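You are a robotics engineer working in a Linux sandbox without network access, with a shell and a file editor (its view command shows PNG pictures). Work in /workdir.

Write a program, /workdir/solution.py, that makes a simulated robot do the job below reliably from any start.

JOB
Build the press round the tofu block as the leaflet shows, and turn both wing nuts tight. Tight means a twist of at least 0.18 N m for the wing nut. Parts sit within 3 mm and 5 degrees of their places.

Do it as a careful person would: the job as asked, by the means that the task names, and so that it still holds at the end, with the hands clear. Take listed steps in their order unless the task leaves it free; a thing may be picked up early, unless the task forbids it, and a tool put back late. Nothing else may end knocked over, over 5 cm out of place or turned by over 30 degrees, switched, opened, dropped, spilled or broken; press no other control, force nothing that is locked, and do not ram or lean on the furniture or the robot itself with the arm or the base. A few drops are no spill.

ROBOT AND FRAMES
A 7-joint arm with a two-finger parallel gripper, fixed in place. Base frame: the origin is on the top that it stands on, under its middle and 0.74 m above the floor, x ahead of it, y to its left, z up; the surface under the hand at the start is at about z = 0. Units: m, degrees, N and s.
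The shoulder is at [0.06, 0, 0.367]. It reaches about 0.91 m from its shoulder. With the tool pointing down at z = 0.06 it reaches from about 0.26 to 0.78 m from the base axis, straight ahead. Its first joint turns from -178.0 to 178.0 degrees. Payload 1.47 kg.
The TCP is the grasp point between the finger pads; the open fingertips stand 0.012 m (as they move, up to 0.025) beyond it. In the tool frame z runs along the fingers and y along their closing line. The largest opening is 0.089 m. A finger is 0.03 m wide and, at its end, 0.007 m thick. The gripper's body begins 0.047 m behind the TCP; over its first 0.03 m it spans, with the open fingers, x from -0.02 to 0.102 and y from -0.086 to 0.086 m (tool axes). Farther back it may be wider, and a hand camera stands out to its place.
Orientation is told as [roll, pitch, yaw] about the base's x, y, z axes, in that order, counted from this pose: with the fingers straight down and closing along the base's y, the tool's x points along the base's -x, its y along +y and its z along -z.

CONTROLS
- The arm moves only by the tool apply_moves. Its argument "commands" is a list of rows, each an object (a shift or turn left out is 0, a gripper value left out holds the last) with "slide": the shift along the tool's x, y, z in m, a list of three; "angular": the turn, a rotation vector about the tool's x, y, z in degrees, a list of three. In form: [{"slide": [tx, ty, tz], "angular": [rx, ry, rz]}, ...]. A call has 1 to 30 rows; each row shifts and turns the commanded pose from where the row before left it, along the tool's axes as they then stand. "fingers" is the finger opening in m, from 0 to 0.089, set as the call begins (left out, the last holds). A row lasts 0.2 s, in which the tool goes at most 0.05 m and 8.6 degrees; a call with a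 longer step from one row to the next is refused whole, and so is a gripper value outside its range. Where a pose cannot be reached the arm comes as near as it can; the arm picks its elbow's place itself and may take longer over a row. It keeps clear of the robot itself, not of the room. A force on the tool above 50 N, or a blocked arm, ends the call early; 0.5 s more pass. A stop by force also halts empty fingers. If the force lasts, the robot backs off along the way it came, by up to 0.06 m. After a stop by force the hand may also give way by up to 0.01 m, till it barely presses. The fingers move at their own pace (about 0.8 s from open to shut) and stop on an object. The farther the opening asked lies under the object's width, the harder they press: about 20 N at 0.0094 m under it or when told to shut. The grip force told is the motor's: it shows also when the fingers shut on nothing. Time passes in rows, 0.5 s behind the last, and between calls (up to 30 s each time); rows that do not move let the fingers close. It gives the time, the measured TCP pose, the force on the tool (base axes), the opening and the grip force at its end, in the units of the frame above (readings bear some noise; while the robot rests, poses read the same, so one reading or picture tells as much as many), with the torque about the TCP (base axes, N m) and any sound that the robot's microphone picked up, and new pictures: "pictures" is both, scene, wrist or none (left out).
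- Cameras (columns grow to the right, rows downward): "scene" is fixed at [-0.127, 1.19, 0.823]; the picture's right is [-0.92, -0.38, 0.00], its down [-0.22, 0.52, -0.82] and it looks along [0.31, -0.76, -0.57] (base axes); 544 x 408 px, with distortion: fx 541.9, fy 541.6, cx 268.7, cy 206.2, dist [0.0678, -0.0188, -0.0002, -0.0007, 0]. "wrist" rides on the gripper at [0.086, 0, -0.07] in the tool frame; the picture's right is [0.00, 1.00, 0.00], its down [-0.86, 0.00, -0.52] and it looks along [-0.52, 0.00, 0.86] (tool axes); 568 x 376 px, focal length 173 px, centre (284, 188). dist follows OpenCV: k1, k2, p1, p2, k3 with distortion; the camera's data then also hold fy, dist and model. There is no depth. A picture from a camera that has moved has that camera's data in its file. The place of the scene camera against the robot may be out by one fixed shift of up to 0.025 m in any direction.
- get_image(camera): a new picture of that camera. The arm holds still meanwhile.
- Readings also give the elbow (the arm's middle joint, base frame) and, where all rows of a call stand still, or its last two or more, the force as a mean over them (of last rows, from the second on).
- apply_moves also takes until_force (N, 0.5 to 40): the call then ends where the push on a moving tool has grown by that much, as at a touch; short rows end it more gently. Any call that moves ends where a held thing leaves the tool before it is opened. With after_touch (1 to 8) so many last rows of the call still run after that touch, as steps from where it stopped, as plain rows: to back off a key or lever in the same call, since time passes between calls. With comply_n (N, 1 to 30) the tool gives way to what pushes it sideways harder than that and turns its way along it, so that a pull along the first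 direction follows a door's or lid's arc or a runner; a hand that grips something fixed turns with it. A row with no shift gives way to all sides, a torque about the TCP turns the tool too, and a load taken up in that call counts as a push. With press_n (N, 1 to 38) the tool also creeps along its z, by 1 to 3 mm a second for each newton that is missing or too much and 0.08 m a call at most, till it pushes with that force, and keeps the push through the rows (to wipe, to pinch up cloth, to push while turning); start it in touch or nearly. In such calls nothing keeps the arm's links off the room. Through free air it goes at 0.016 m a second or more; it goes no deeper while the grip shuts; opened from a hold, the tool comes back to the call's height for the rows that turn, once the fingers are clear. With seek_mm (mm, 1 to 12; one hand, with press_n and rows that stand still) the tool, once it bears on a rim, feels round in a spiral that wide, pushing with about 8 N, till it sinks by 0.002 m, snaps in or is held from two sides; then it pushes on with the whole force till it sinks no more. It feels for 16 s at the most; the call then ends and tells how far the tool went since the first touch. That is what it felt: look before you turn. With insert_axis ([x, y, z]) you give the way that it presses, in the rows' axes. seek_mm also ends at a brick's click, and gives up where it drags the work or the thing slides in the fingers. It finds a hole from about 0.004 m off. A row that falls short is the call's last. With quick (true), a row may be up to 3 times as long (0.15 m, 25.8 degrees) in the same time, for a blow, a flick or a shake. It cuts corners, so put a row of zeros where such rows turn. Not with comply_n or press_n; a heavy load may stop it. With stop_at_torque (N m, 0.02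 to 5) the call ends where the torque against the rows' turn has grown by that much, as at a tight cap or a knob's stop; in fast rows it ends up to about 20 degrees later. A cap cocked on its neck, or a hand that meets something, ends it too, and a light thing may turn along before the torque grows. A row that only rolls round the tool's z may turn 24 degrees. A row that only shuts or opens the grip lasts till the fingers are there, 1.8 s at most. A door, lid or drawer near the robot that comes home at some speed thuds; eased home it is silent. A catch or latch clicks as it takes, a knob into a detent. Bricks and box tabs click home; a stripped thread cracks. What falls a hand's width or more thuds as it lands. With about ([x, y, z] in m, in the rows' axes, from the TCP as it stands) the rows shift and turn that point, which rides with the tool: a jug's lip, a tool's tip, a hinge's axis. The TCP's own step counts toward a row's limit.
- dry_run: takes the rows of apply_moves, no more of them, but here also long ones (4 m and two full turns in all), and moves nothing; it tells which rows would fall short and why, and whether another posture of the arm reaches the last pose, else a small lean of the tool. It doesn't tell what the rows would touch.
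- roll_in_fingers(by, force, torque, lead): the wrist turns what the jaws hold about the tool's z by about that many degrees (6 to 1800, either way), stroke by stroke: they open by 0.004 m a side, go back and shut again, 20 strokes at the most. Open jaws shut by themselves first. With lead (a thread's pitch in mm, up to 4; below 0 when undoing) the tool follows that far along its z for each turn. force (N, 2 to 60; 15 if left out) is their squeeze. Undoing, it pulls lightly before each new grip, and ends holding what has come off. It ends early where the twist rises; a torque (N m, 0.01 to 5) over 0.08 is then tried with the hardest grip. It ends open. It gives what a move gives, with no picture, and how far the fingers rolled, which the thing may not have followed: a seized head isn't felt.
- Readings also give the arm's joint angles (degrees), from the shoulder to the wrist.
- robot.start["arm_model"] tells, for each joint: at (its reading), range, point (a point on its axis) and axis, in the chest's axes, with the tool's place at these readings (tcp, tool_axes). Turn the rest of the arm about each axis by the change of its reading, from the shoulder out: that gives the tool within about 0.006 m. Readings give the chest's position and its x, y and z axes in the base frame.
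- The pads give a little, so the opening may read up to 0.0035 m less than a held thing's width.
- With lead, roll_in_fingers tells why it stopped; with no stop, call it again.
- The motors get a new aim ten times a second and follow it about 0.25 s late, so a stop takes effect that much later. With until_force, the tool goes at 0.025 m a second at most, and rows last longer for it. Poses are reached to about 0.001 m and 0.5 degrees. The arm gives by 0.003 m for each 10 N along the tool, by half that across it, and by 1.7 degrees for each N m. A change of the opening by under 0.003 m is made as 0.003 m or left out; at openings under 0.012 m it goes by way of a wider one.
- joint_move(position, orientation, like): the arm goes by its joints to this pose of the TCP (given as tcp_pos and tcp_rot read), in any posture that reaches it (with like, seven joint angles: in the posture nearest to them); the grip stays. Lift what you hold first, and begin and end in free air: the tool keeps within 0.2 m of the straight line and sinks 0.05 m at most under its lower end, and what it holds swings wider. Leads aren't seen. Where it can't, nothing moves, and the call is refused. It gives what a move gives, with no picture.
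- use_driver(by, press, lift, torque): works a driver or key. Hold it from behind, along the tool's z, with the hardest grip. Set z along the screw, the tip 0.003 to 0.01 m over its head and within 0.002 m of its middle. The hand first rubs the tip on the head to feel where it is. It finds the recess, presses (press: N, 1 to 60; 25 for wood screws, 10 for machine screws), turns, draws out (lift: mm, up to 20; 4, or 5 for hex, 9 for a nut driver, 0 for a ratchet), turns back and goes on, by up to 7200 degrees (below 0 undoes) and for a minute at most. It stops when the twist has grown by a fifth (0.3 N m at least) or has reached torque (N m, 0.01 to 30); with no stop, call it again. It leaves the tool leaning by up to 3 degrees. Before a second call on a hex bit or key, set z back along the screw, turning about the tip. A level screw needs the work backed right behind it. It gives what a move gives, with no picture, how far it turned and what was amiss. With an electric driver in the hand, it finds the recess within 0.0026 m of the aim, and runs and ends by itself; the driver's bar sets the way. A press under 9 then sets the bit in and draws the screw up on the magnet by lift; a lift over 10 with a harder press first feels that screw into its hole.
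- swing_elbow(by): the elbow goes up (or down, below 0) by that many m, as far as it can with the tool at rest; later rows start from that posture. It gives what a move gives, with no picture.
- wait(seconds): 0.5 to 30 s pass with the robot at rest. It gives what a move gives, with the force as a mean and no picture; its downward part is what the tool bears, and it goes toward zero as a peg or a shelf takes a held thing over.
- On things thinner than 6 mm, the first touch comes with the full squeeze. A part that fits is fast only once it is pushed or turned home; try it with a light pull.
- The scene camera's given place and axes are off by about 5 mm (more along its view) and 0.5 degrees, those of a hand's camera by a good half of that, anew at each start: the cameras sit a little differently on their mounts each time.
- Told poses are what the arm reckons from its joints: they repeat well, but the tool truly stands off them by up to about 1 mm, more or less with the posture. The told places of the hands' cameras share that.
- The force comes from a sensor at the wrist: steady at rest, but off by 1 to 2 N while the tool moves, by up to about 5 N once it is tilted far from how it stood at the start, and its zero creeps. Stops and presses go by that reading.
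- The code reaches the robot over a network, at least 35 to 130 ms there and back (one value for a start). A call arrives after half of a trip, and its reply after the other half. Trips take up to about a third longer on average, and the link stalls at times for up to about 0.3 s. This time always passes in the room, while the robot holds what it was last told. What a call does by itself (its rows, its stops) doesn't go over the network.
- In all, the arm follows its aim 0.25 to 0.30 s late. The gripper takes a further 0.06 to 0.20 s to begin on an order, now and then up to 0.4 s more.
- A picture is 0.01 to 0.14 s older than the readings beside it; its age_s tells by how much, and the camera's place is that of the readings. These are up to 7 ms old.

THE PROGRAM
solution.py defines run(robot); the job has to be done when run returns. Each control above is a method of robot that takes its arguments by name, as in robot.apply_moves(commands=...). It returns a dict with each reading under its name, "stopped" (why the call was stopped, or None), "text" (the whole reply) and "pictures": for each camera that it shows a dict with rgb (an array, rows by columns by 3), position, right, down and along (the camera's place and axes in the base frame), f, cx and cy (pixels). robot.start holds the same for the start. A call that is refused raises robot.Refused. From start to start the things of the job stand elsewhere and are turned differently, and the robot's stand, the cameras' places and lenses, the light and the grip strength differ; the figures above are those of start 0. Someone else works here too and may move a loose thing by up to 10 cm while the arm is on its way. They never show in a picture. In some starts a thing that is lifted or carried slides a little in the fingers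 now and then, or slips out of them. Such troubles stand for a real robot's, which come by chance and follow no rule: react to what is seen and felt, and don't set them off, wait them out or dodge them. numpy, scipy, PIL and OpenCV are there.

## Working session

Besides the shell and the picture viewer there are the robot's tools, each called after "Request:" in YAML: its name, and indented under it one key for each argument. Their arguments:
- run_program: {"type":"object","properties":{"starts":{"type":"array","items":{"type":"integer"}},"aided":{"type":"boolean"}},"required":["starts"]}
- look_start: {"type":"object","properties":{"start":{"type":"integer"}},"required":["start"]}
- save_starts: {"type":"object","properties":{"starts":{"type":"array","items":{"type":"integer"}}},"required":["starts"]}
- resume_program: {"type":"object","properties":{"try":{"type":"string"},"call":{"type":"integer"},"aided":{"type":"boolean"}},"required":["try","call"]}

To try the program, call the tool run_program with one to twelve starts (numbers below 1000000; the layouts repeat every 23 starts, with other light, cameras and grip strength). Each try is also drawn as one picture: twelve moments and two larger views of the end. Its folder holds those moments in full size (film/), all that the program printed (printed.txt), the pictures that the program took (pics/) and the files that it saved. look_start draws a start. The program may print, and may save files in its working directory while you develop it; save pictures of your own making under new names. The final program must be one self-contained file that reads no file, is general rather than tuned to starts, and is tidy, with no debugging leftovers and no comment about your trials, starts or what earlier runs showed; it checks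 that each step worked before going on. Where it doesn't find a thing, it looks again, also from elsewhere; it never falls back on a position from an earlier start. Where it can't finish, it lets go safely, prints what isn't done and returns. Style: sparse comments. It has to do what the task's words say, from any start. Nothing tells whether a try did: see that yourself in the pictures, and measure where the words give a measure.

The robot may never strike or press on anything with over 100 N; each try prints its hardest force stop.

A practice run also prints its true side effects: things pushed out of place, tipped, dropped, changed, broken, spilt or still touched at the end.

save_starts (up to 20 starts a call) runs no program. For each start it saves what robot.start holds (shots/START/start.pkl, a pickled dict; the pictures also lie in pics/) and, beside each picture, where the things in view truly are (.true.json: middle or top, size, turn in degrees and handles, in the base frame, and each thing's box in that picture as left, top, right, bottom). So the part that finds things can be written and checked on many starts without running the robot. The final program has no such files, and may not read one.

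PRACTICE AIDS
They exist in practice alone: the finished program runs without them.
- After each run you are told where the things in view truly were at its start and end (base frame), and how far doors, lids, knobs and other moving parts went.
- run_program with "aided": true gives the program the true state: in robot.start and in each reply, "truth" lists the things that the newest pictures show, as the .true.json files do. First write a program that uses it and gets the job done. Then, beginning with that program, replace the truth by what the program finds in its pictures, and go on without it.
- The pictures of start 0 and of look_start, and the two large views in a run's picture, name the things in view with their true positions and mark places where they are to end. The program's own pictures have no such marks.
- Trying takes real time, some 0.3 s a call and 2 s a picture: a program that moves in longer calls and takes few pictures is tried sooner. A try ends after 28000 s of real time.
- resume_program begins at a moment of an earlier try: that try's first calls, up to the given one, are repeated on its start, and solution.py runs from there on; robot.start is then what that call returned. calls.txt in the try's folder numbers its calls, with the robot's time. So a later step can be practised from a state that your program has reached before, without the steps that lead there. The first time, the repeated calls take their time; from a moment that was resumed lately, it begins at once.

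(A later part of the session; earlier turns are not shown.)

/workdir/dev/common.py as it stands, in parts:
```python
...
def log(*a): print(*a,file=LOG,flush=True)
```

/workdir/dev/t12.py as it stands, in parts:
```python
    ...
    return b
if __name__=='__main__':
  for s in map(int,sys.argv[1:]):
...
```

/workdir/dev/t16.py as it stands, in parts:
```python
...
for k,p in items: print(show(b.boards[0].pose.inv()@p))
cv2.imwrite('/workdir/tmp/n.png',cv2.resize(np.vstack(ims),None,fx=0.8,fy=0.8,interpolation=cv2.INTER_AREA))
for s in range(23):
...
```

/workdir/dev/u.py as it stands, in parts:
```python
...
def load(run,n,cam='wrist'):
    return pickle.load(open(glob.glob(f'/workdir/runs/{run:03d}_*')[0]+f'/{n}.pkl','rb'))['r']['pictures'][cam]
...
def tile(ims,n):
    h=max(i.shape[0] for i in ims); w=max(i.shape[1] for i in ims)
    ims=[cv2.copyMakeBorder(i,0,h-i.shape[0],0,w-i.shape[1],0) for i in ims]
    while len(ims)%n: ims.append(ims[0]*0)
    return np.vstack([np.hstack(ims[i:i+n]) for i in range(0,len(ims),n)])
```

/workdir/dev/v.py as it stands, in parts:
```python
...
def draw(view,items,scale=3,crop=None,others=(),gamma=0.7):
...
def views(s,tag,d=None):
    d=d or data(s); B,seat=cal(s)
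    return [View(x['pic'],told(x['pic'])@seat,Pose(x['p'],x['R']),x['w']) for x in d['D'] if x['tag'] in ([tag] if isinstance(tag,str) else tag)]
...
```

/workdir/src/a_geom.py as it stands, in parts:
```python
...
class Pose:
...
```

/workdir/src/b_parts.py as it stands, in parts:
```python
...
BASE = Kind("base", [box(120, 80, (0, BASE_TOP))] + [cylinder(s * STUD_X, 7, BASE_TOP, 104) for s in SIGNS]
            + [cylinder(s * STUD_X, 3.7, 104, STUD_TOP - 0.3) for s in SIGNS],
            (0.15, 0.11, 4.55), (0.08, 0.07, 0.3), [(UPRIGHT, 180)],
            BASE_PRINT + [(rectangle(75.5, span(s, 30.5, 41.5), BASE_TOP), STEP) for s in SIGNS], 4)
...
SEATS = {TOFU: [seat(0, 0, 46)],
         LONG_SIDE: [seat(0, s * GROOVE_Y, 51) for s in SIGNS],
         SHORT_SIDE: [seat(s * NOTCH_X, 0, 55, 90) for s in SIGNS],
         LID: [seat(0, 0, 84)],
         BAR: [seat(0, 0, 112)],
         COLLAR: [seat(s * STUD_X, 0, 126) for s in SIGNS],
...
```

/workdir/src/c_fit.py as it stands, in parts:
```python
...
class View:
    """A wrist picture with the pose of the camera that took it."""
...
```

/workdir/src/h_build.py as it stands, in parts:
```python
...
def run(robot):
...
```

```bash
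cd /workdir && grep -v '^ *m ' runs/013_start9/log.txt | grep -v '> travel' | cut -c1-170 | head -120
```

```text
> survey call 0
 > sweep 70 call 0
 > study_base [282.5 302.8   0. ] rpy [ 0.  0. 75.] call 15
 > survey_boards . call 29
  > look_at [0.3783 0.5973 0.    ] -70 call 32
  > look_at [0.2486 0.65   0.    ] 70 call 35
  > look_at [ 0.2883 -0.1147 -0.0003] -70 call 38
  > look_at [ 0.3145  0.0229 -0.0003] 70 call 46
     long side [198.1 601.7  41. ] rpy [  0.    0.  -89.9]
     long side [273.3 602.1  41. ] rpy [  0.    0.  -89.9]
     short side [348.5 602.3  37. ] rpy [  0.    0.  -89.8]
     short side [423.8 602.5  37. ] rpy [  0.    0.  -89.9]
     tofu [226.   89.8  27.7] rpy [ -0.    0.  174.8]
     lid [ 209.8 -120.7   30. ] rpy [-0.   0.  92.7]
     bar [435.1 -57.3  18. ] rpy [ -0.   -0.  132.1]
     collar [267.3 -63.3  16. ] rpy [-0.  -0.   1.9]
     collar [367.  105.1  16. ] rpy [-0.  -0.   5.5]
     wing nut [ 410.9 -200.5   18.5] rpy [ 88.7   6.3 101.2]
     wing nut [313.4 -85.9  21. ] rpy [-0.  -0.  93.4]
> mount_part tofu call 49
 > take tofu [226.   89.8  27.7] rpy [ -0.    0.  174.8] . call 49
  = recognise 0.8683 tofu [226.2  88.9  27.7] rpy [ -0.    0.  174.9]  TRUE d [-0.8 -0.1 -0.3] yaw 175.0 tilt 0 v15
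  = recognise 0.8804 tofu [226.1  88.7  27.7] rpy [ -0.    0.  174.8]  TRUE d [-0.9 -0.3 -0.3] yaw 175.0 tilt 0 v16
  = inspect_grip 0.5403 vs grasp [ 0.1  0.  -0.8] rpy [-0.   0.5  0.2]  TRUE d [-0.1 -0.6  0. ] yaw 175.0 tilt 0 v17
 > insert . call 62
   ! inspect_grip Lost("the tofu isn't in the fingers")
  ! sight Lost("the tofu isn't in the fingers")
 ! insert Lost("the tofu isn't in the fingers")
 > let_go call 70
 > find_again tofu [282.7 300.5 105.9] rpy [-0.1 -0.  74.2] call 72
  > look_at [0.2827 0.3005 0.1059] -80 call 74
  > look_at [0.2827 0.3005 0.1059] 80 call 77
     long side [198.1 601.7  41. ] rpy [  0.    0.  -89.9]
     long side [273.3 602.1  41. ] rpy [  0.    0.  -89.9]
     short side [348.5 602.3  37. ] rpy [  0.    0.  -89.8]
     short side [423.8 602.5  37. ] rpy [  0.    0.  -89.9]
     lid [ 209.8 -120.7   30. ] rpy [-0.   0.  92.7]
     bar [435.1 -57.3  18. ] rpy [ -0.   -0.  132.1]
     collar [267.3 -63.3  16. ] rpy [-0.  -0.   1.9]
     collar [367.  105.1  16. ] rpy [-0.  -0.   5.5]
     wing nut [ 410.9 -200.5   18.5] rpy [ 88.7   6.3 101.2]
     wing nut [313.4 -85.9  21. ] rpy [-0.  -0.  93.4]
 > sweep -70 call 80
 > look_at [0.3134 0.6236 0.    ] -70 call 95
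 > look_at [ 0.3014 -0.0459 -0.0003] -70 call 98
 > take tofu [233.1  95.8  29. ] rpy [   0.3   -0.6 -177.6] . call 101
  = recognise 0.9023 tofu [233.   96.   28.3] rpy [   0.3   -0.6 -177.6]  TRUE d [-1.  -0.   0.3] yaw -178.0 tilt 0 v30
  = recognise 0.883 tofu [233.2  95.7  28.3] rpy [   0.1    0.4 -177.6]  TRUE d [-0.8 -0.3  0.3] yaw -178.0 tilt 0 v31
 ! take Lost("the tofu isn't in the fingers")
 > let_go call 111
 > find_again tofu [233.2  95.7  28.3] rpy [   0.1    0.4 -177.6] call 113
  > look_at [0.2332 0.0957 0.0283] -80 call 116
  > look_at [0.2332 0.0957 0.0283] 80 call 119
     long side [198.1 601.7  41. ] rpy [  0.    0.  -89.9]
     long side [273.3 602.1  41. ] rpy [  0.    0.  -89.9]
     short side [348.5 602.3  37. ] rpy [  0.    0.  -89.8]
     short side [423.8 602.5  37. ] rpy [  0.    0.  -89.9]
     lid [ 209.8 -120.7   30. ] rpy [-0.   0.  92.7]
     bar [435.1 -57.3  18. ] rpy [ -0.   -0.  132.1]
     collar [267.3 -63.3  16. ] rpy [-0.  -0.   1.9]
     collar [367.  105.1  16. ] rpy [-0.  -0.   5.5]
     wing nut [ 410.9 -200.5   18.5] rpy [ 88.7   6.3 101.2]
     wing nut [313.4 -85.9  21. ] rpy [-0.  -0.  93.4]
     tofu [234.   96.3  29.2] rpy [ 0.2 -0.9  2.4]
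 > take tofu [234.   96.3  29.2] rpy [ 0.2 -0.9  2.4] . call 122
  = recognise 0.933 tofu [233.4  96.   28.5] rpy [ 0.2 -0.9  2.4]  TRUE d [-0.6 -0.   0.5] yaw -178.0 tilt 0 v34
  = recognise 0.8947 tofu [233.5  95.8  28.4] rpy [ 0.2 -0.9  2.4]  TRUE d [-0.5 -0.2  0.4] yaw -178.0 tilt 0 v35
  = inspect_grip 0.5736 vs grasp [ 0.7  0.  -1.1] rpy [0.  0.3 0. ]  TRUE d [-0.5  0.3 -0.1] yaw -178.0 tilt 0 v36
 > insert . call 135
  ! travel Failed("the arm can't go there (it found no way there; nothing moved)")
 ! insert Failed("the arm can't go there (it found no way there; nothing moved)")
 > let_go call 139
 > take tofu [233.1  95.  247.2] rpy [ 0.4 -1.2  2.1] . call 141
  ! recognise Lost("the tofu isn't where it was")
 ! take Lost("the tofu isn't where it was")
 > find_again tofu [233.1  95.  247.2] rpy [ 0.4 -1.2  2.1] call 144
  > look_at [0.2331 0.095  0.2472] -80 call 145
  > look_at [0.2331 0.095  0.2472] 80 call 148
     long side [198.1 601.7  41. ] rpy [  0.    0.  -89.9]
     long side [273.3 602.1  41. ] rpy [  0.    0.  -89.9]
     short side [348.5 602.3  37. ] rpy [  0.    0.  -89.8]
     short side [423.8 602.5  37. ] rpy [  0.    0.  -89.9]
     lid [ 209.8 -120.7   30. ] rpy [-0.   0.  92.7]
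     bar [435.1 -57.3  18. ] rpy [ -0.   -0.  132.1]
     collar [267.3 -63.3  16. ] rpy [-0.  -0.   1.9]
     collar [367.  105.1  16. ] rpy [-0.  -0.   5.5]
     wing nut [ 410.9 -200.5   18.5] rpy [ 88.7   6.3 101.2]
     wing nut [313.4 -85.9  21. ] rpy [-0.  -0.  93.4]
     tofu [197.8 148.7  17.7] rpy [ -0.    0.  175.9]
 > take tofu [197.8 148.7  17.7] rpy [ -0.    0.  175.9] . call 151
  = recognise 0.8004 tofu [198.3 148.9  17.7] rpy [  0.    0.  175.8]  TRUE d [ 0.3  0.9 -0.3] yaw 176.0 tilt 0 v40
  = recognise 0.8492 tofu [198.4 148.6  17.7] rpy [  0.    0.  175.7]  TRUE d [ 0.4  0.6 -0.3] yaw 176.0 tilt 0 v41
  = inspect_grip 0.5476 vs grasp [ 0.7  1.8 -0.1] rpy [-0.1  0.3 -0.1]  TRUE d [-0.9 -1.3 -0. ] yaw 176.0 tilt 0 v42
 > insert . call 167
  ! travel Failed("the arm can't go there (it found no way there; nothing moved)")
 ! insert Failed("the arm can't go there (it found no way there; nothing moved)")
 > let_go call 171
 > take tofu [197.7 146.  240.8] rpy [ -0.3   0.4 175.6] . call 173
  = recognise 0.8325 tofu [194.2 136.   28.2] rpy [  -0.3    0.4 -179.9]  TRUE d [-0.8  5.   4.2] yaw 179.0 tilt 14 v43
  > take tofu [194.2 136.   28.2] rpy [  -0.3    0.4 -179.9] . call 179
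   = recognise 0.7267 tofu [193.5 132.6  28.2] rpy [ -0.3   0.4 179.8]  TRUE d [-1.5  1.6  4.2] yaw 179.0 tilt 14 v44
   = recognise 0.7422 tofu [194.6 130.7  22.9] rpy [ 14.8   0.4 179.1]  TRUE d [-0.4 -0.3 -1.1] yaw 179.0 tilt 14 v45
  ! take Failed('the tofu has moved')
 ! take Failed('the tofu has moved')
 > take tofu [194.6 130.7  22.9] rpy [ 14.8   0.4 179.1] . call 185
  = recognise 0.8881 tofu [194.9 131.3  24.5] rpy [ 14.8   0.4 179.5]  TRUE d [-0.1  0.3  0.5] yaw 179.0 tilt 14 v46
  = recognise 0.8769 tofu [195.  131.4  24.4] rpy [ 14.8   0.4 179.5]  TRUE d [0.  0.4 0.4] yaw 179.0 tilt 14 v47
  = inspect_grip 0.5488 vs grasp [ 0.1  0.  -1.8] rpy [-6.1  0.9 -0.7]  TRUE d [ 0.1 -1.4 -0.1] yaw 180.0 tilt 12 v48
 > insert . call 200
  ! travel Failed("the arm can't go there (it found no way there; nothing moved)")
 ! insert Failed("the arm can't go there (it found no way there; nothing moved)")
 > let_go call 204
 > take tofu [193.9 131.2 232.8] rpy [  8.7   1.4 179.4] . call 206
  = recognise 0.8689 tofu [169.3 159.3  17.7] rpy [ -0.    0.  177.5]  TRUE d [ 0.3  1.3 -0.3] yaw 177.0 tilt 0 v49
  > take tofu [169.3 159.3  17.7] rpy [ -0.    0.  177.5] . call 212
   = recognise 0.838 tofu [168.7 158.2  17.7] rpy [ -0.    0.  177.4]  TRUE d [-0.3  0.2 -0.3] yaw 177.0 tilt 0 v50
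   = recognise 0.6928 tofu [168.7 157.9  17.7] rpy [  0.    0.  176.7]  TRUE d [-0.3 -0.1 -0.3] yaw 177.0 tilt 0 v51
   = inspect_grip 0.06966 vs grasp [-1.  -3.7 -0.5] rpy [-12.   -0.7   0.1]  TRUE d [0.8 0.1 1.5] yaw 176.0 tilt 5 v52
 > insert . call 225
   = inspect_grip 0.4668 vs grasp [-0.6 -3.7  0.5] rpy [-12.1  -0.3  -0.2]  TRUE d [ 1.6  6.6 10.6] yaw 73.0 tilt 54 v53
```

View /workdir/runs/013_start9/film.png

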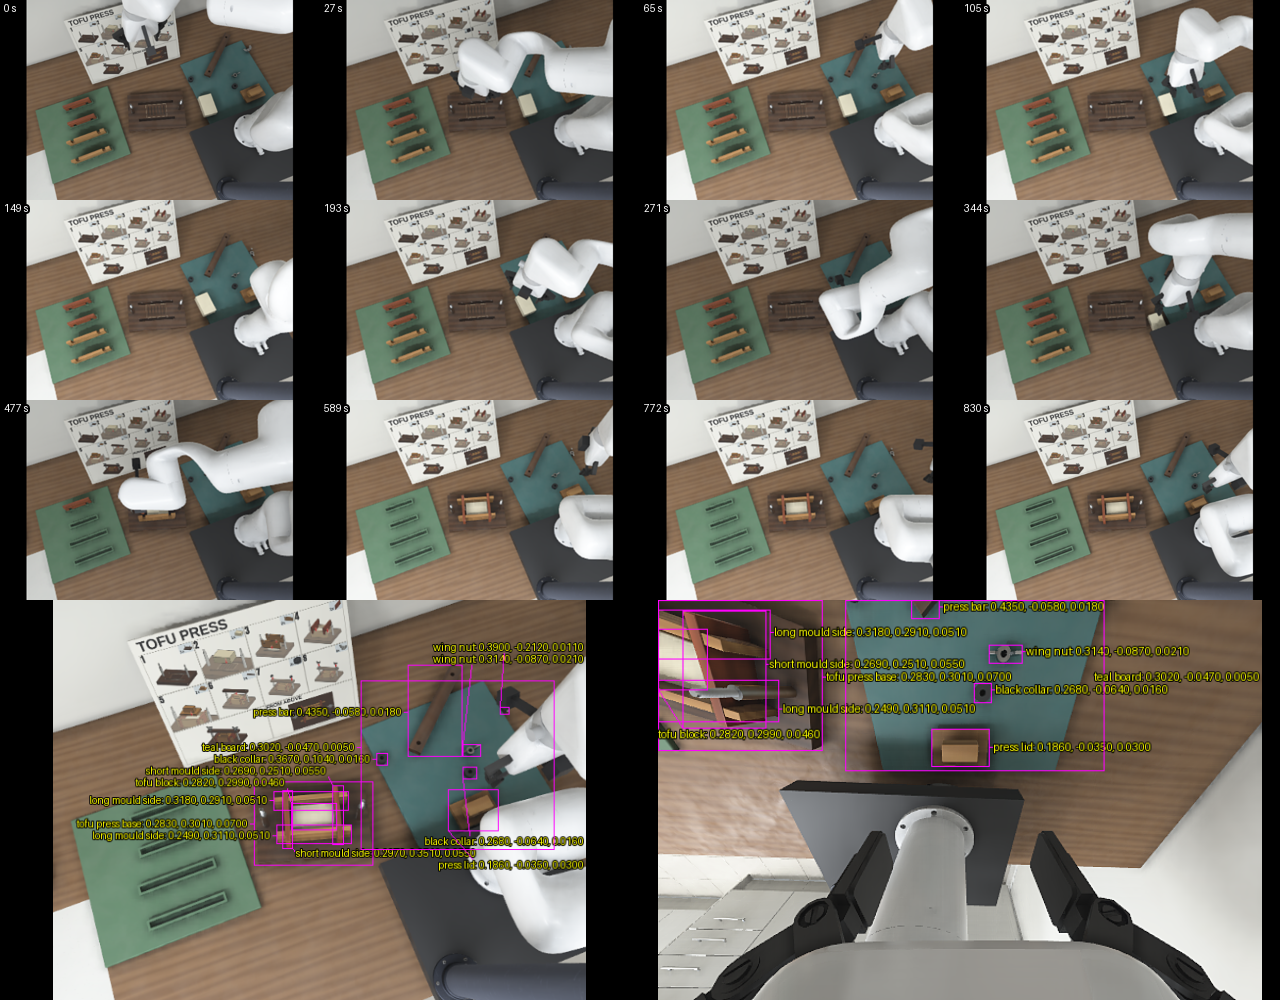

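```bash
cd /workdir && cat > dev/lg.sh <<'E'
#!/bin/bash
# lg.sh run from to
awk -v a=$2 -v b=$3 '{ if ($1=="m"||$1=="j") n=$2; else if ($(NF-1)=="call") n=$NF; if (n>=a && n<=b) print }' /workdir/runs/$1*/log.txt | sed 's/^ *//; s/  */ /g; s/, /,/g' | cut -c1-${4:-230}
E
chmod +x dev/lg.sh; dev/lg.sh 013 55 71; echo; dev/lg.sh 013 108 112; echo; dev/lg.sh 013 129 140; echo;  grep -v '^ *m ' runs/013_start9/log.txt | grep -v '> travel' | grep -v '^     [a-z]'| sed 's/  */ /g' | cut -c1-170 | sed -n '78,150p'
```

```text
m 56 2 [-3. -0.1 7.4] {'fingers': 0.068} t 94.0 [214.4 89.6 72.5] [-0.1,20.0,-5.3] w 67.9 g 0.1 F [0.2,-0.4,0.9] T [0.04,-0.03,-0.01] 
m 57 11 [-10.8 0.1 30.9] {'until_force': 4} t 96.8 [214.3 90.5 39. ] [0.4,20.0,-5.0] w 67.9 g 0.0 F [0.5,-0.7,0.7] T [0.09,0.01,-0.03] 
m 58 1 [0. 0. 0.] {'fingers': 0.0495} t 98.5 [214.3 90.3 40.6] [0.3,20.0,-5.0] w 50.3 g 3.7 F [0.5,-0.8,4.8] T [0.05,0.07,-0.02] 
m 59 2 [0. 0. 0.] {} t 99.5 [214.3 90.3 40.6] [0.3,20.0,-5.0] w 50.3 g 4.4 F [0.4,-0.9,4.7] T [0.05,0.05,-0.01] 
m 60 5 [ 5.4 0.1 -15.1] {} t 101.2 [214.3 90.2 55.8] [0.4,20.0,-5.0] w 49.9 g 3.0 F [0.4,-0.4,-0.8] T [0.05,0.01,-0.02] 
m 61 3 [ 6.8 0.1 -18.8] {} t 102.5 [214. 89.4 75.9] [0.3,20.0,-5.0] w 49.9 g 3.0 F [0.1,-0.6,-1.2] T [0.07,0.0,-0.03] 
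= inspect_grip 0.5403 vs grasp [ 0.1 0. -0.8] rpy [-0. 0.5 0.2] TRUE d [-0.1 -0.6 0. ] yaw 175.0 tilt 0 v17
> insert . call 62
> travel [286.1 312.4 119. ] rpy [-180. -20.5 73.8] [286.1 312.4 59. ] rpy [-180. -20.5 73.8] call 62
m 63 3 [ 25.2 0.2 -69.9] {} t 103.8 [213.8 89.9 149.9] [0.3,20.0,-5.1] w 49.9 g 3.7 F [0.3,-0.5,-1.6] T [0.07,0.07,-0.02] 
m 64 3 [ 37.3 0.4 -103.5] {} t 105.0 [213.8 89.8 260.9] [0.4,19.8,-5.0] w 48.8 g 0.0 F [0.9,-0.2,0.5] T [0.01,0.09,0.0] heard: thud
m 69 5 [-49.3 0.1 132.1] {} t 115.5 [286. 311.9 118.9] [0.1,20.5,-106.0] w 48.8 g 0.0 F [0.6,-1.0,0.6] T [0.12,0.09,0.05] 
! inspect_grip Lost("the tofu isn't in the fingers")
! sight Lost("the tofu isn't in the fingers")
! insert Lost("the tofu isn't in the fingers")
> let_go call 70
m 71 1 [0. 0. 0.] {'fingers': 0.068} t 116.8 [285.6 312.1 118.7] [0.1,20.5,-106.0] w 67.5 g 0.1 F [1.0,-0.8,0.6] T [0.11,0.13,0.05] 

m 108 2 [-2.6 -0.7 7.6] {'fingers': 0.068} t 176.9 [221.3 94.7 73.9] [0.1,19.5,2.4] w 67.5 g 0.0 F [0.5,-0.6,0.7] T [0.09,0.03,-0.02] 
m 109 12 [-10.9 0.5 31.8] {'until_force': 4} t 179.9 [220.3 95.5 39.4] [0.1,19.5,2.4] w 67.5 g 0.1 F [0.8,-0.9,0.9] T [0.12,0.06,-0.04] 
m 110 1 [0. 0. 0.] {'fingers': 0.0495} t 181.6 [220.5 95.5 39.9] [0.1,19.5,2.4] w 46.4 g 0.1 F [0.5,-1.0,0.9] T [0.13,0.01,-0.04] 
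m 111 2 [0. 0. 0.] {} t 182.2 [220.4 95.4 39.7] [0.1,19.5,2.4] w 59.3 g 0.0 F [0.6,-0.9,1.0] T [0.12,0.02,-0.04] stopped in row 1: the held thing left the tool; the commande
! take Lost("the tofu isn't in the fingers")
> let_go call 111
m 112 1 [0. 0. 0.] {'fingers': 0.068} t 183.2 [220.4 95.4 39.6] [0.1,19.5,2.4] w 67.9 g 0.0 F [0.4,-0.9,0.7] T [0.12,0.01,-0.05] 

m 129 2 [-2.4 0.1 7.6] {'fingers': 0.068} t 211.6 [221.4 95.3 73.3] [0.2,19.2,2.6] w 67.9 g 0.0 F [0.7,-1.1,0.9] T [0.15,0.04,-0.05] 
m 130 12 [-10.6 -0.3 31.3] {'until_force': 4} t 214.6 [221.2 95.1 40.7] [0.7,19.1,2.3] w 67.9 g 0.0 F [0.4,-0.8,1.0] T [0.11,-0.01,-0.04] 
m 131 1 [0. 0. 0.] {'fingers': 0.0495} t 216.2 [221.1 95. 41.1] [0.4,18.6,2.2] w 49.9 g 3.2 F [0.2,-0.9,1.3] T [0.12,-0.1,-0.07] 
m 132 2 [0. 0. 0.] {} t 217.2 [221.1 95. 41.1] [0.4,18.6,2.2] w 49.9 g 3.3 F [0.2,-1.2,1.5] T [0.13,-0.11,-0.06] 
m 133 5 [ 5.2 0.1 -15.1] {} t 218.8 [220.6 94.8 56.2] [0.4,18.7,2.2] w 49.9 g 3.2 F [0.4,-0.7,-1.1] T [0.09,0.03,-0.03] 
m 134 3 [ 6.5 0.1 -18.9] {} t 220.2 [220.5 94.7 76.8] [0.4,18.7,2.2] w 49.9 g 3.0 F [0.3,-0.6,-1.1] T [0.07,0.02,-0.03] 
= inspect_grip 0.5736 vs grasp [ 0.7 0. -1.1] rpy [0. 0.3 0. ] TRUE d [-0.5 0.3 -0.1] yaw -178.0 tilt 0 v36
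> insert . call 135
> travel [286.3 313.4 119.1] rpy [-180. -19.7 74. ] [286.3 313.4 59.1] rpy [-180. -19.7 74. ] call 135
m 136 3 [ 23.7 0.4 -69.2] {} t 221.5 [221.1 95.1 150.4] [0.4,18.5,2.2] w 49.9 g 3.6 F [0.2,-1.2,-1.5] T [0.16,0.03,-0.05] 
m 137 3 [ 35.6 0.7 -104.1] {} t 222.7 [220. 94.4 260. ] [0.4,18.5,2.2] w 49.9 g 3.2 F [0.5,-0.7,-1.4] T [0.09,0.05,-0.04] 
! travel Failed("the arm can't go there (it found no way there; nothing moved)")
! insert Failed("the arm can't go there (it found no way there; nothing moved)")
> let_go call 139
m 140 1 [0. 0. 0.] {'fingers': 0.068} t 224.0 [220.2 94.5 260.1] [0.5,18.9,2.2] w 67.9 g 0.0 F [0.4,-1.1,1.1] T [0.15,-0.01,-0.06] heard: thud

 = sight 0.6936 [281.8 300.9 -0.1] rpy [-0. 0. 73.9] TRUE d [ -1.2 -0.1 -70.1] yaw -106.0 tilt 0
 = inspect_grip 0.6344 vs grasp [-2.6 -5. -2.2] rpy [-12. 4.1 -0.9] TRUE d [1.9 5.2 6. ] yaw 74.0 tilt 50 v54
 = sight 0.6641 [282. 301.1 0. ] rpy [-0. 0. 74.1] TRUE d [ -1. 0.1 -70. ] yaw -106.0 tilt 0
 > let_go call 236
 = confirm 0.6975 [-1.2 1.3 47.3] rpy [0.2 0.7 0.3] TRUE d [0.4 4.4 1.3] yaw 74.0 tilt 0 v55
> mount_part long side call 239
 > take long side [273.3 602.1 41. ] rpy [ 0. 0. -89.9] . call 239
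 = recognise 0.8416 long side [272.9 602.2 41. ] rpy [ 0. 0. -89.9] TRUE d [-1.1 1.2 -0. ] yaw -90.0 tilt 0 v56
 = recognise 0.8033 long side [272.7 602.1 41. ] rpy [ 0. 0. -89.9] TRUE d [-1.3 1.1 0. ] yaw -90.0 tilt 0 v57
 = inspect_grip 0.6642 vs grasp [-0.4 -0.5 0.3] rpy [ 0.1 -0.1 0. ] TRUE d [-1. 1. -0.3] yaw -90.0 tilt 0 v58
 > insert . call 254
 = inspect_grip 0.7372 vs grasp [ 0.3 -0.5 -0.3] rpy [ 0.2 -0.2 0.1] TRUE d [-1.1 0.4 -0.3] yaw -106.0 tilt 0 v59
 = sight 0.6445 [282.3 301.2 -0.1] rpy [-0. 0. 74.] TRUE d [ -0.7 0.2 -70.1] yaw -106.0 tilt 0
 = inspect_grip 0.7924 vs grasp [ 0.3 -0.8 -0.5] rpy [ 0.2 -0.2 -0.1] TRUE d [-1.2 0.7 -1. ] yaw -106.0 tilt 0 v60
 = sight 0.5766 [282.2 301.2 -0.2] rpy [-0. 0. 74.3] TRUE d [ -0.8 0.2 -70.2] yaw -106.0 tilt 0
 > let_go call 267
 = confirm 0.8055 [ -0.3 -36.2 50.6] rpy [ 0. -0.2 179.7] TRUE d [-1. 1. -0.6] yaw -106.0 tilt 0 v61
> mount_part long side call 270
 > take long side [198.1 601.7 41. ] rpy [ 0. 0. -89.9] . call 270
 = recognise 0.8606 long side [197.8 602. 41. ] rpy [ 0. 0. -90.] TRUE d [-1.2 1. 0. ] yaw -90.0 tilt 0 v62
 = recognise 0.8309 long side [197.7 602. 41. ] rpy [ 0. 0. -89.9] TRUE d [-1.3 1. 0. ] yaw -90.0 tilt 0 v63
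 = inspect_grip 0.6636 vs grasp [-0.4 -0.8 0.2] rpy [ 0.2 -0.3 0. ] TRUE d [-1.5 1.2 -0.1] yaw -90.0 tilt 0 v64
 > insert . call 285
 = inspect_grip 0.8322 vs grasp [ 0.3 -0.8 -0.4] rpy [0.2 0.1 0.1] TRUE d [-1.5 0.3 -1. ] yaw -106.0 tilt 0 v65
 = sight 0.5495 [282.4 301.3 -0.2] rpy [-0. 0. 74.2] TRUE d [ -0.6 0.3 -70.2] yaw -106.0 tilt 0
 = inspect_grip 0.8298 vs grasp [ 0.6 -0.7 -0.6] rpy [ 0.2 -0.2 0.1] TRUE d [-1.1 0.4 -0.7] yaw -106.0 tilt 0 v66
 = sight 0.5565 [282.4 301. -0.2] rpy [-0. 0. 74.3] TRUE d [ -0.6 -0. -70.2] yaw -106.0 tilt 0
 > let_go call 298
 = confirm 0.8449 [ 0.5 36. 50.6] rpy [ -0.2 0. 179.8] TRUE d [-1.1 0.3 -0.6] yaw -106.0 tilt 0 v67
> mount_part short side call 301
 > take short side [348.5 602.3 37. ] rpy [ 0. 0. -89.8] . call 301
 = recognise 0.9089 short side [347.6 602.3 37. ] rpy [ 0. 0. -89.8] TRUE d [-1.4 1.3 0. ] yaw -90.0 tilt 0 v68
 = recognise 0.8456 short side [347.6 602.1 37. ] rpy [ 0. 0. -89.9] TRUE d [-1.4 1.1 -0. ] yaw -90.0 tilt 0 v69
 = inspect_grip 0.9394 vs grasp [-0. -0. -0.1] rpy [-0.1 0.6 -0.4] TRUE d [-1.1 0.7 -1. ] yaw -90.0 tilt 0 v70
 > insert . call 316
 = inspect_grip 0.663 vs grasp [ 0.4 -0.3 0.1] rpy [0.1 0.7 0.2] TRUE d [0.4 0.7 0.3] yaw 165.0 tilt 1 v71
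 = sight 0.6518 [282.6 301.1 -0.2] rpy [-0. 0. 74.] TRUE d [ -0.4 0.1 -70.2] yaw -106.0 tilt 0
 = inspect_grip 0.7132 vs grasp [ 0.2 -0.3 0.6] rpy [0.1 1.3 0.1] TRUE d [0.2 0.1 0.3] yaw 164.0 tilt 1 v72
 = sight 0.6458 [282.6 300.9 -0.1] rpy [-0. 0. 74.] TRUE d [ -0.4 -0.1 -70.1] yaw -106.0 tilt 0
 > let_go call 336
 = confirm 0.7618 [52.7 -0.6 56.2] rpy [ 0.1 0.5 89.5] TRUE d [0.7 0.4 1.1] yaw 164.0 tilt 0 v73
> mount_part short side call 339
 > take short side [423.8 602.5 37. ] rpy [ 0. 0. -89.9] . call 339
 = recognise 0.9531 short side [422.8 602.9 37. ] rpy [ 0. 0. -89.9] TRUE d [-1.2 1.9 0. ] yaw -90.0 tilt 0 v74
 = recognise 0.9022 short side [422.6 602.7 37. ] rpy [ 0. 0. -89.9] TRUE d [-1.4 1.7 -0. ] yaw -90.0 tilt 0 v75
 = inspect_grip 0.9125 vs grasp [ 0.1 -0.2 -0.3] rpy [-0.1 1.2 -0.4] TRUE d [-1. 0.8 -0.9] yaw -90.0 tilt 1 v76
 > insert . call 354
 = inspect_grip 0.8228 vs grasp [ 0.3 -0.8 -0.4] rpy [ 0.1 0.5 -0.2] TRUE d [-1.2 -0.1 -0.4] yaw -16.0 tilt 1 v77
 = sight 0.6093 [282.5 300.9 -0.1] rpy [-0. 0. 74.] TRUE d [ -0.5 -0.1 -70.1] yaw -106.0 tilt 0
 = inspect_grip 0.8112 vs grasp [ 0.5 -0.3 -0.3] rpy [ 0. 0.7 -0.1] TRUE d [-1.4 -0.7 0. ] yaw -16.0 tilt 1 v78
 = sight 0.629 [282.9 301.3 -0.1] rpy [-0. 0. 73.9] TRUE d [ -0.1 0.3 -70.1] yaw -106.0 tilt 0
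 > let_go call 371
 = confirm 0.7743 [-52.8 0. 54.8] rpy [ -0.3 0.4 -90. ] TRUE d [-0.8 -0.4 -0.3] yaw -16.0 tilt 0 v79
> mount_part lid call 374
 > take lid [ 209.8 -120.7 30. ] rpy [-0. 0. 92.7] . call 374
 = recognise 0.5851 lid [ 209.4 -120.3 30. ] rpy [-0. 0. 92.5] TRUE d [-0.6 0.7 -0. ] yaw -87.0 tilt 0 v80
 = recognise 0.5641 lid [ 209.4 -120.3 30. ] rpy [-0. 0. 92.6] TRUE d [-0.6 0.7 -0. ] yaw -87.0 tilt 0 v81
 ! take Lost("the lid isn't in the fingers")
 > let_go call 386
 > find_again lid [ 209.4 -120.3 30. ] rpy [-0. 0. 92.6] call 388
 > look_at [ 0.2094 -0.1203 0.03 ] -80 call 391
 > look_at [ 0.2094 -0.1203 0.03 ] 80 call 398
 > take lid [ 209.7 -119.2 30. ] rpy [ 0. -0. 92.7] . call 405
 ! travel Failed("the hand didn't get there (out of reach)")
 ! take Failed("the hand didn't get there (out of reach)")
 > take lid [ 209.7 -119.2 30. ] rpy [ 0. -0. 92.7] . call 411
 = recognise 0.616 lid [ 209.2 -118.9 30. ] rpy [-0. -0. 92.7] TRUE d [-0.8 1.1 0. ] yaw -87.0 tilt 0 v84
 = recognise 0.55 lid [ 209.6 -118.8 30. ] rpy [ 0. 0. 92.8] TRUE d [-0.4 1.2 -0. ] yaw -87.0 tilt 0 v85
 ! take Lost("the lid isn't in the fingers")
 > let_go call 425
 > find_again lid [ 209.6 -118.8 30. ] rpy [ 0. 0. 92.8] call 427
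 > look_at [ 0.2096 -0.1188 0.03 ] -80 call 430
 > look_at [ 0.2096 -0.1188 0.03 ] 80 call 437
```

```bash
cd /workdir && dev/lg.sh 013 250 253 190;  dev/lg.sh 013 259 268 200| grep '^m'; echo; dev/lg.sh 013 322 337 200| grep '^m'; echo; dev/lg.sh 013 381 387 200; dev/lg.sh 013 405 411 250; sed -n '65,69p;139,141p' runs/013_start9/calls.txt | cut -c1-250
```

```text
m 250 1 [0. 0. 0.] {'fingers': 0.0} t 392.2 [273.5 601.5 82.5] [-0.1,-0.1,-89.9] w 10.1 g 27.5 F [0.2,0.0,-0.1] T [-0.01,0.0,-0.02] 
m 251 2 [0. 0. 0.] {} t 393.3 [273.5 601.5 82.5] [0.0,-0.1,-89.9] w 10.1 g 27.8 F [0.2,-0.7,0.0] T [0.06,0.01,-0.01] 
m 252 5 [ -0. -0. -16.] {} t 394.9 [273.4 602.1 98.7] [0.0,-0.2,-89.9] w 10.1 g 27.8 F [0.3,-0.4,-0.5] T [0.07,0.03,-0.02] 
m 253 3 [ -0. -0. -20.] {} t 396.1 [273.5 601.7 118.2] [0.0,-0.2,-89.9] w 10.1 g 27.5 F [0.3,-0.5,-0.7] T [0.07,0.02,-0.02] 
= inspect_grip 0.6642 vs grasp [-0.4 -0.5 0.3] rpy [ 0.1 -0.1 0. ] TRUE d [-1. 1. -0.3] yaw -90.0 tilt 0 v58
m 260 11 [ 0.9 -0.1 41.8] {'until_force': 4} t 405.7 [317.8 291.6 110.3] [-0.2,0.2,-105.8] w 10.1 g 27.8 F [0.6,-0.4,-0.6] T [0.07,0.06,-0.02] 
m 262 3 [-0.3 0.2 3.1] {} t 407.0 [317.7 291.5 107.2] [-0.2,0.2,-105.8] w 10.1 g 28.1 F [0.2,-0.4,-0.4] T [0.07,0.01,-0.02] 
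m 263 2 [-0.2 0.3 2. ] {} t 408.0 [317.8 291.4 104.9] [-0.2,0.2,-105.8] w 10.1 g 27.6 F [0.3,-0.6,-0.4] T [0.1,0.01,-0.01] 
m 264 2 [-0.1 0.1 1.7] {} t 409.0 [318.6 290.9 103.4] [-0.2,0.2,-105.9] w 10.1 g 27.7 F [0.5,-0.3,-0.4] T [0.05,0.05,-0.02] 
m 265 8 [ 0.2 -0.7 5.2] {'until_force': 3.5} t 411.2 [317.3 291.1 97.2] [-0.2,0.2,-105.5] w 10.1 g 27.4 F [-0.1,-0.3,-0.1] T [0.04,-0.01,-0.12] 
m 266 1 [0.3 0.5 1. ] {'until_force': 3.5} t 412.0 [317.3 291.1 97.2] [-0.2,0.2,-105.5] w 10.1 g 27.9 F [0.0,-0.2,-0.1] T [0.02,-0.01,-0.11] 
m 267 11 [0.3 0.6 7. ] {'until_force': 3.5} t 414.6 [318.2 291.2 92.7] [-0.4,0.0,-105.7] w 10.1 g 28.2 F [-0.7,0.1,0.7] T [0.02,0.08,-0.08] stopped in row 10: the force on the tool changed by as much 
m 268 1 [0. 0. 0.] {'fingers': 0.022} t 415.7 [318.2 291.2 92.6] [-0.4,0.0,-105.7] w 21.8 g 0.0 F [0.2,-0.6,0.3] T [0.1,0.01,-0.01] 

m 322 5 [-4.5 0.6 15.8] {'until_force': 4} t 479.7 [292.9 351.9 158.7] [-0.3,19.2,163.6] w 10.1 g 28.6 F [0.7,-1.1,-0.7] T [0.17,0.05,0.0] 
m 324 3 [-0.9 0.1 3.2] {} t 481.0 [293.1 351.1 155. ] [0.1,18.6,163.7] w 10.1 g 28.1 F [0.4,-0.6,-0.6] T [0.11,0.01,-0.01] 
m 325 2 [-0.7 -0.6 1.5] {} t 482.0 [293.3 352. 153.8] [0.2,18.6,164.3] w 10.1 g 27.7 F [0.4,-0.8,-0.8] T [0.13,0.01,0.0] 
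m 326 2 [-0.9 0.3 2.2] {} t 483.0 [292.5 351.6 151.2] [-0.2,18.7,163.6] w 10.1 g 27.9 F [0.3,-0.8,-0.9] T [0.13,-0.01,-0.01] 
m 327 7 [-1.1 -0.2 4.7] {'until_force': 3.5} t 485.0 [293. 351.9 146.1] [-0.3,18.7,164.1] w 10.1 g 27.7 F [-0.2,-1.2,-0.4] T [0.18,-0.06,0.02] 
m 328 20 [-15.2 0.3 45.2] {'until_force': 3.5} t 487.9 [293.3 351.8 123.4] [-0.3,18.7,164.0] w 10.1 g 27.7 F [0.2,-0.9,-0.4] T [0.12,-0.07,0.0] stopped in row 12: the force on the tool changed by as m
m 329 3 [ 1.3 -0. -3.8] {} t 489.2 [292.9 351.4 127.4] [0.0,18.6,163.9] w 10.1 g 28.3 F [0.0,-0.8,-1.0] T [0.15,-0.07,0.01] 
m 330 2 [-0.6 0.4 1.9] {} t 490.2 [292.6 351.4 126.2] [0.0,18.7,163.9] w 10.1 g 27.9 F [0.2,-1.1,-1.0] T [0.17,-0.04,0.01] 
m 331 9 [-1.5 0.3 5.6] {'until_force': 3.5} t 492.3 [292.9 351.5 123.9] [0.0,18.7,163.9] w 10.1 g 27.9 F [0.1,-1.3,0.6] T [0.15,-0.07,0.0] stopped in row 8: the force on the tool changed by as much a
m 332 3 [ 1.3 -0. -3.8] {} t 493.5 [292.8 351.5 127.7] [0.0,18.6,163.9] w 10.1 g 28.0 F [0.5,-1.2,-0.8] T [0.17,0.03,0.0] 
m 333 2 [ 0.2 -0.3 2. ] {} t 494.5 [292.8 351.2 125.5] [0.0,18.7,163.9] w 10.1 g 27.9 F [0.4,-0.7,-0.4] T [0.12,0.02,0.0] 
m 334 7 [-0.7 -0.6 4.6] {'until_force': 3.5} t 496.5 [294.1 351.9 121.1] [-0.6,18.7,163.7] w 10.1 g 27.9 F [0.3,-1.0,-0.9] T [0.16,0.0,0.0] 
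m 335 10 [-7.6 0.5 21.4] {'until_force': 3.5} t 499.1 [294. 351.8 98.4] [0.0,18.7,163.9] w 10.1 g 27.8 F [0.1,-1.3,-0.7] T [0.18,-0.02,0.01] 
m 336 9 [-2.1 0.3 5.6] {'until_force': 3.5} t 501.1 [293.8 351.9 96.9] [0.0,18.8,163.8] w 10.1 g 28.2 F [0.2,-1.4,-0.2] T [0.15,-0.13,0.01] stopped in row 7: the force on the tool changed by as much a
m 337 1 [0. 0. 0.] {'fingers': 0.02} t 502.1 [293.8 351.9 96.9] [0.0,18.8,163.9] w 19.9 g 0.0 F [0.0,-1.1,-0.8] T [0.16,-0.06,0.02] 

m 381 3 [-0.4 -0.4 58. ] {'fingers': 0.064} t 563.8 [ 209.8 -120.2 81.8] [-0.1,-0.1,-177.3] w 64.0 g 0.1 F [-0.1,-1.1,-0.1] T [0.15,-0.02,-0.02] 
= recognise 0.5641 lid [ 209.4 -120.3 30. ] rpy [-0. 0. 92.6] TRUE d [-0.6 0.7 -0. ] yaw -87.0 tilt 0 v81
m 383 2 [-0.4 0.1 8. ] {'fingers': 0.064} t 565.1 [ 209. -120.8 74.2] [0.0,0.0,-177.8] w 64.0 g 0.0 F [-0.1,-1.3,0.4] T [0.23,-0.05,-0.02] 
m 384 7 [ 0.4 -0.5 19.6] {'until_force': 4} t 567.1 [ 209.9 -119.3 54.7] [0.0,-0.1,-177.2] w 64.0 g 0.1 F [0.1,-1.2,0.2] T [0.19,-0.02,-0.02] 
m 385 1 [0. 0. 0.] {'fingers': 0.036} t 568.3 [ 209.8 -119. 54.8] [0.0,-0.1,-177.2] w 56.2 g 27.6 F [-1.3,-0.2,8.5] T [-0.17,0.13,0.0] 
m 386 2 [0. 0. 0.] {} t 569.3 [ 209.6 -119.4 54.8] [0.0,-0.1,-177.3] w 56.2 g 27.7 F [-0.1,-1.1,-0.2] T [0.17,-0.01,-0.03] 
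! take Lost("the lid isn't in the fingers")
> let_go call 386
m 387 1 [0. 0. 0.] {'fingers': 0.064} t 570.3 [ 209.8 -119.3 54.7] [0.0,-0.1,-177.3] w 64.0 g 0.0 F [0.2,-1.1,-0.1] T [0.18,0.0,-0.02] 
> take lid [ 209.7 -119.2 30. ] rpy [ 0. -0. 92.7] . call 405
> travel [ 209.7 -119.2 140. ] rpy [ 180. -0. -177.3] [ 209.7 -119.2 54.6] rpy [ 180. -0. -177.3] call 405
m 410 18 [-54.1 118.7 40. ] {} t 610.9 [ 209.3 -119.9 260.8] [-0.2,0.1,2.7] w 88.9 g 0.0 F [0.4,-1.1,0.3] T [0.18,0.03,-0.02] 
m 411 5 [ -0. -0. 120.] {} t 612.7 [ 209.3 -118.9 224.4] [-0.1,0.2,2.9] w 88.9 g 0.1 F [0.5,-1.2,0.7] T [0.2,0.04,-0.02] 
! travel Failed("the hand didn't get there (out of reach)")
! take Failed("the hand didn't get there (out of reach)")
> take lid [ 209.7 -119.2 30. ] rpy [ 0. -0. 92.7] . call 411
> travel [ 209.7 -119.2 140. ] rpy [-180. 0. 2.7] [ 209.7 -119.2 54.6] rpy [-180. 0. 2.7] call 411
65 111.5 s joint_move
66 113.8 s joint_move
67 115.5 s apply_moves
68 115.6 s get_image
69 116.8 s apply_moves
139 231.3 s apply_moves
140 231.4 s get_image
141 233.4 s apply_moves
```

```bash
cd /workdir/dev && cat > rv.py <<'E'
from v import *
BYNAME={k.name:k for k in list(SEATS)+[BASE]}
def rviews(run): return pickle.load(open(sorted(glob.glob(f'/workdir/runs/{run}*/views.pkl'))[0] if '_' not in run else f'/workdir/runs/{run.replace("_","_start")}/views.pkl','rb'))
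def mk(x): return View(dict(rgb=cv2.imdecode(x['png'],1),f=x['f'],cx=x['c'][0],cy=x['c'][1]),Pose(*x['cam']),Pose(*x['tool']),x['w'])
def items(x,key='after'): return [(BYNAME[n],Pose(p,R)) for n,p,R,h in x.get(key) or x['before'] or []]
if __name__=='__main__':
    ims=[]; sc=float(sys.argv[1])
    for a in sys.argv[2:]:
        if not a.lstrip('-').isdigit() or a.startswith('0') and len(a)>1: V=rviews(a); continue
        x=V[abs(int(a))]; im=draw(mk(x),[] if a[0]=='-' else items(x),sc); cv2.putText(im,a,(3,18),0,0.6,(0,0,255),2); ims.append(im)
    cv2.imwrite('/workdir/tmp/n.png',tile(ims,1 if len(ims)==1 else 2 if len(ims)<=4 or sc>1 else 3))
E
python3 rv.py 1.6 013 17 60 72 81
```

```text
(no output)
```

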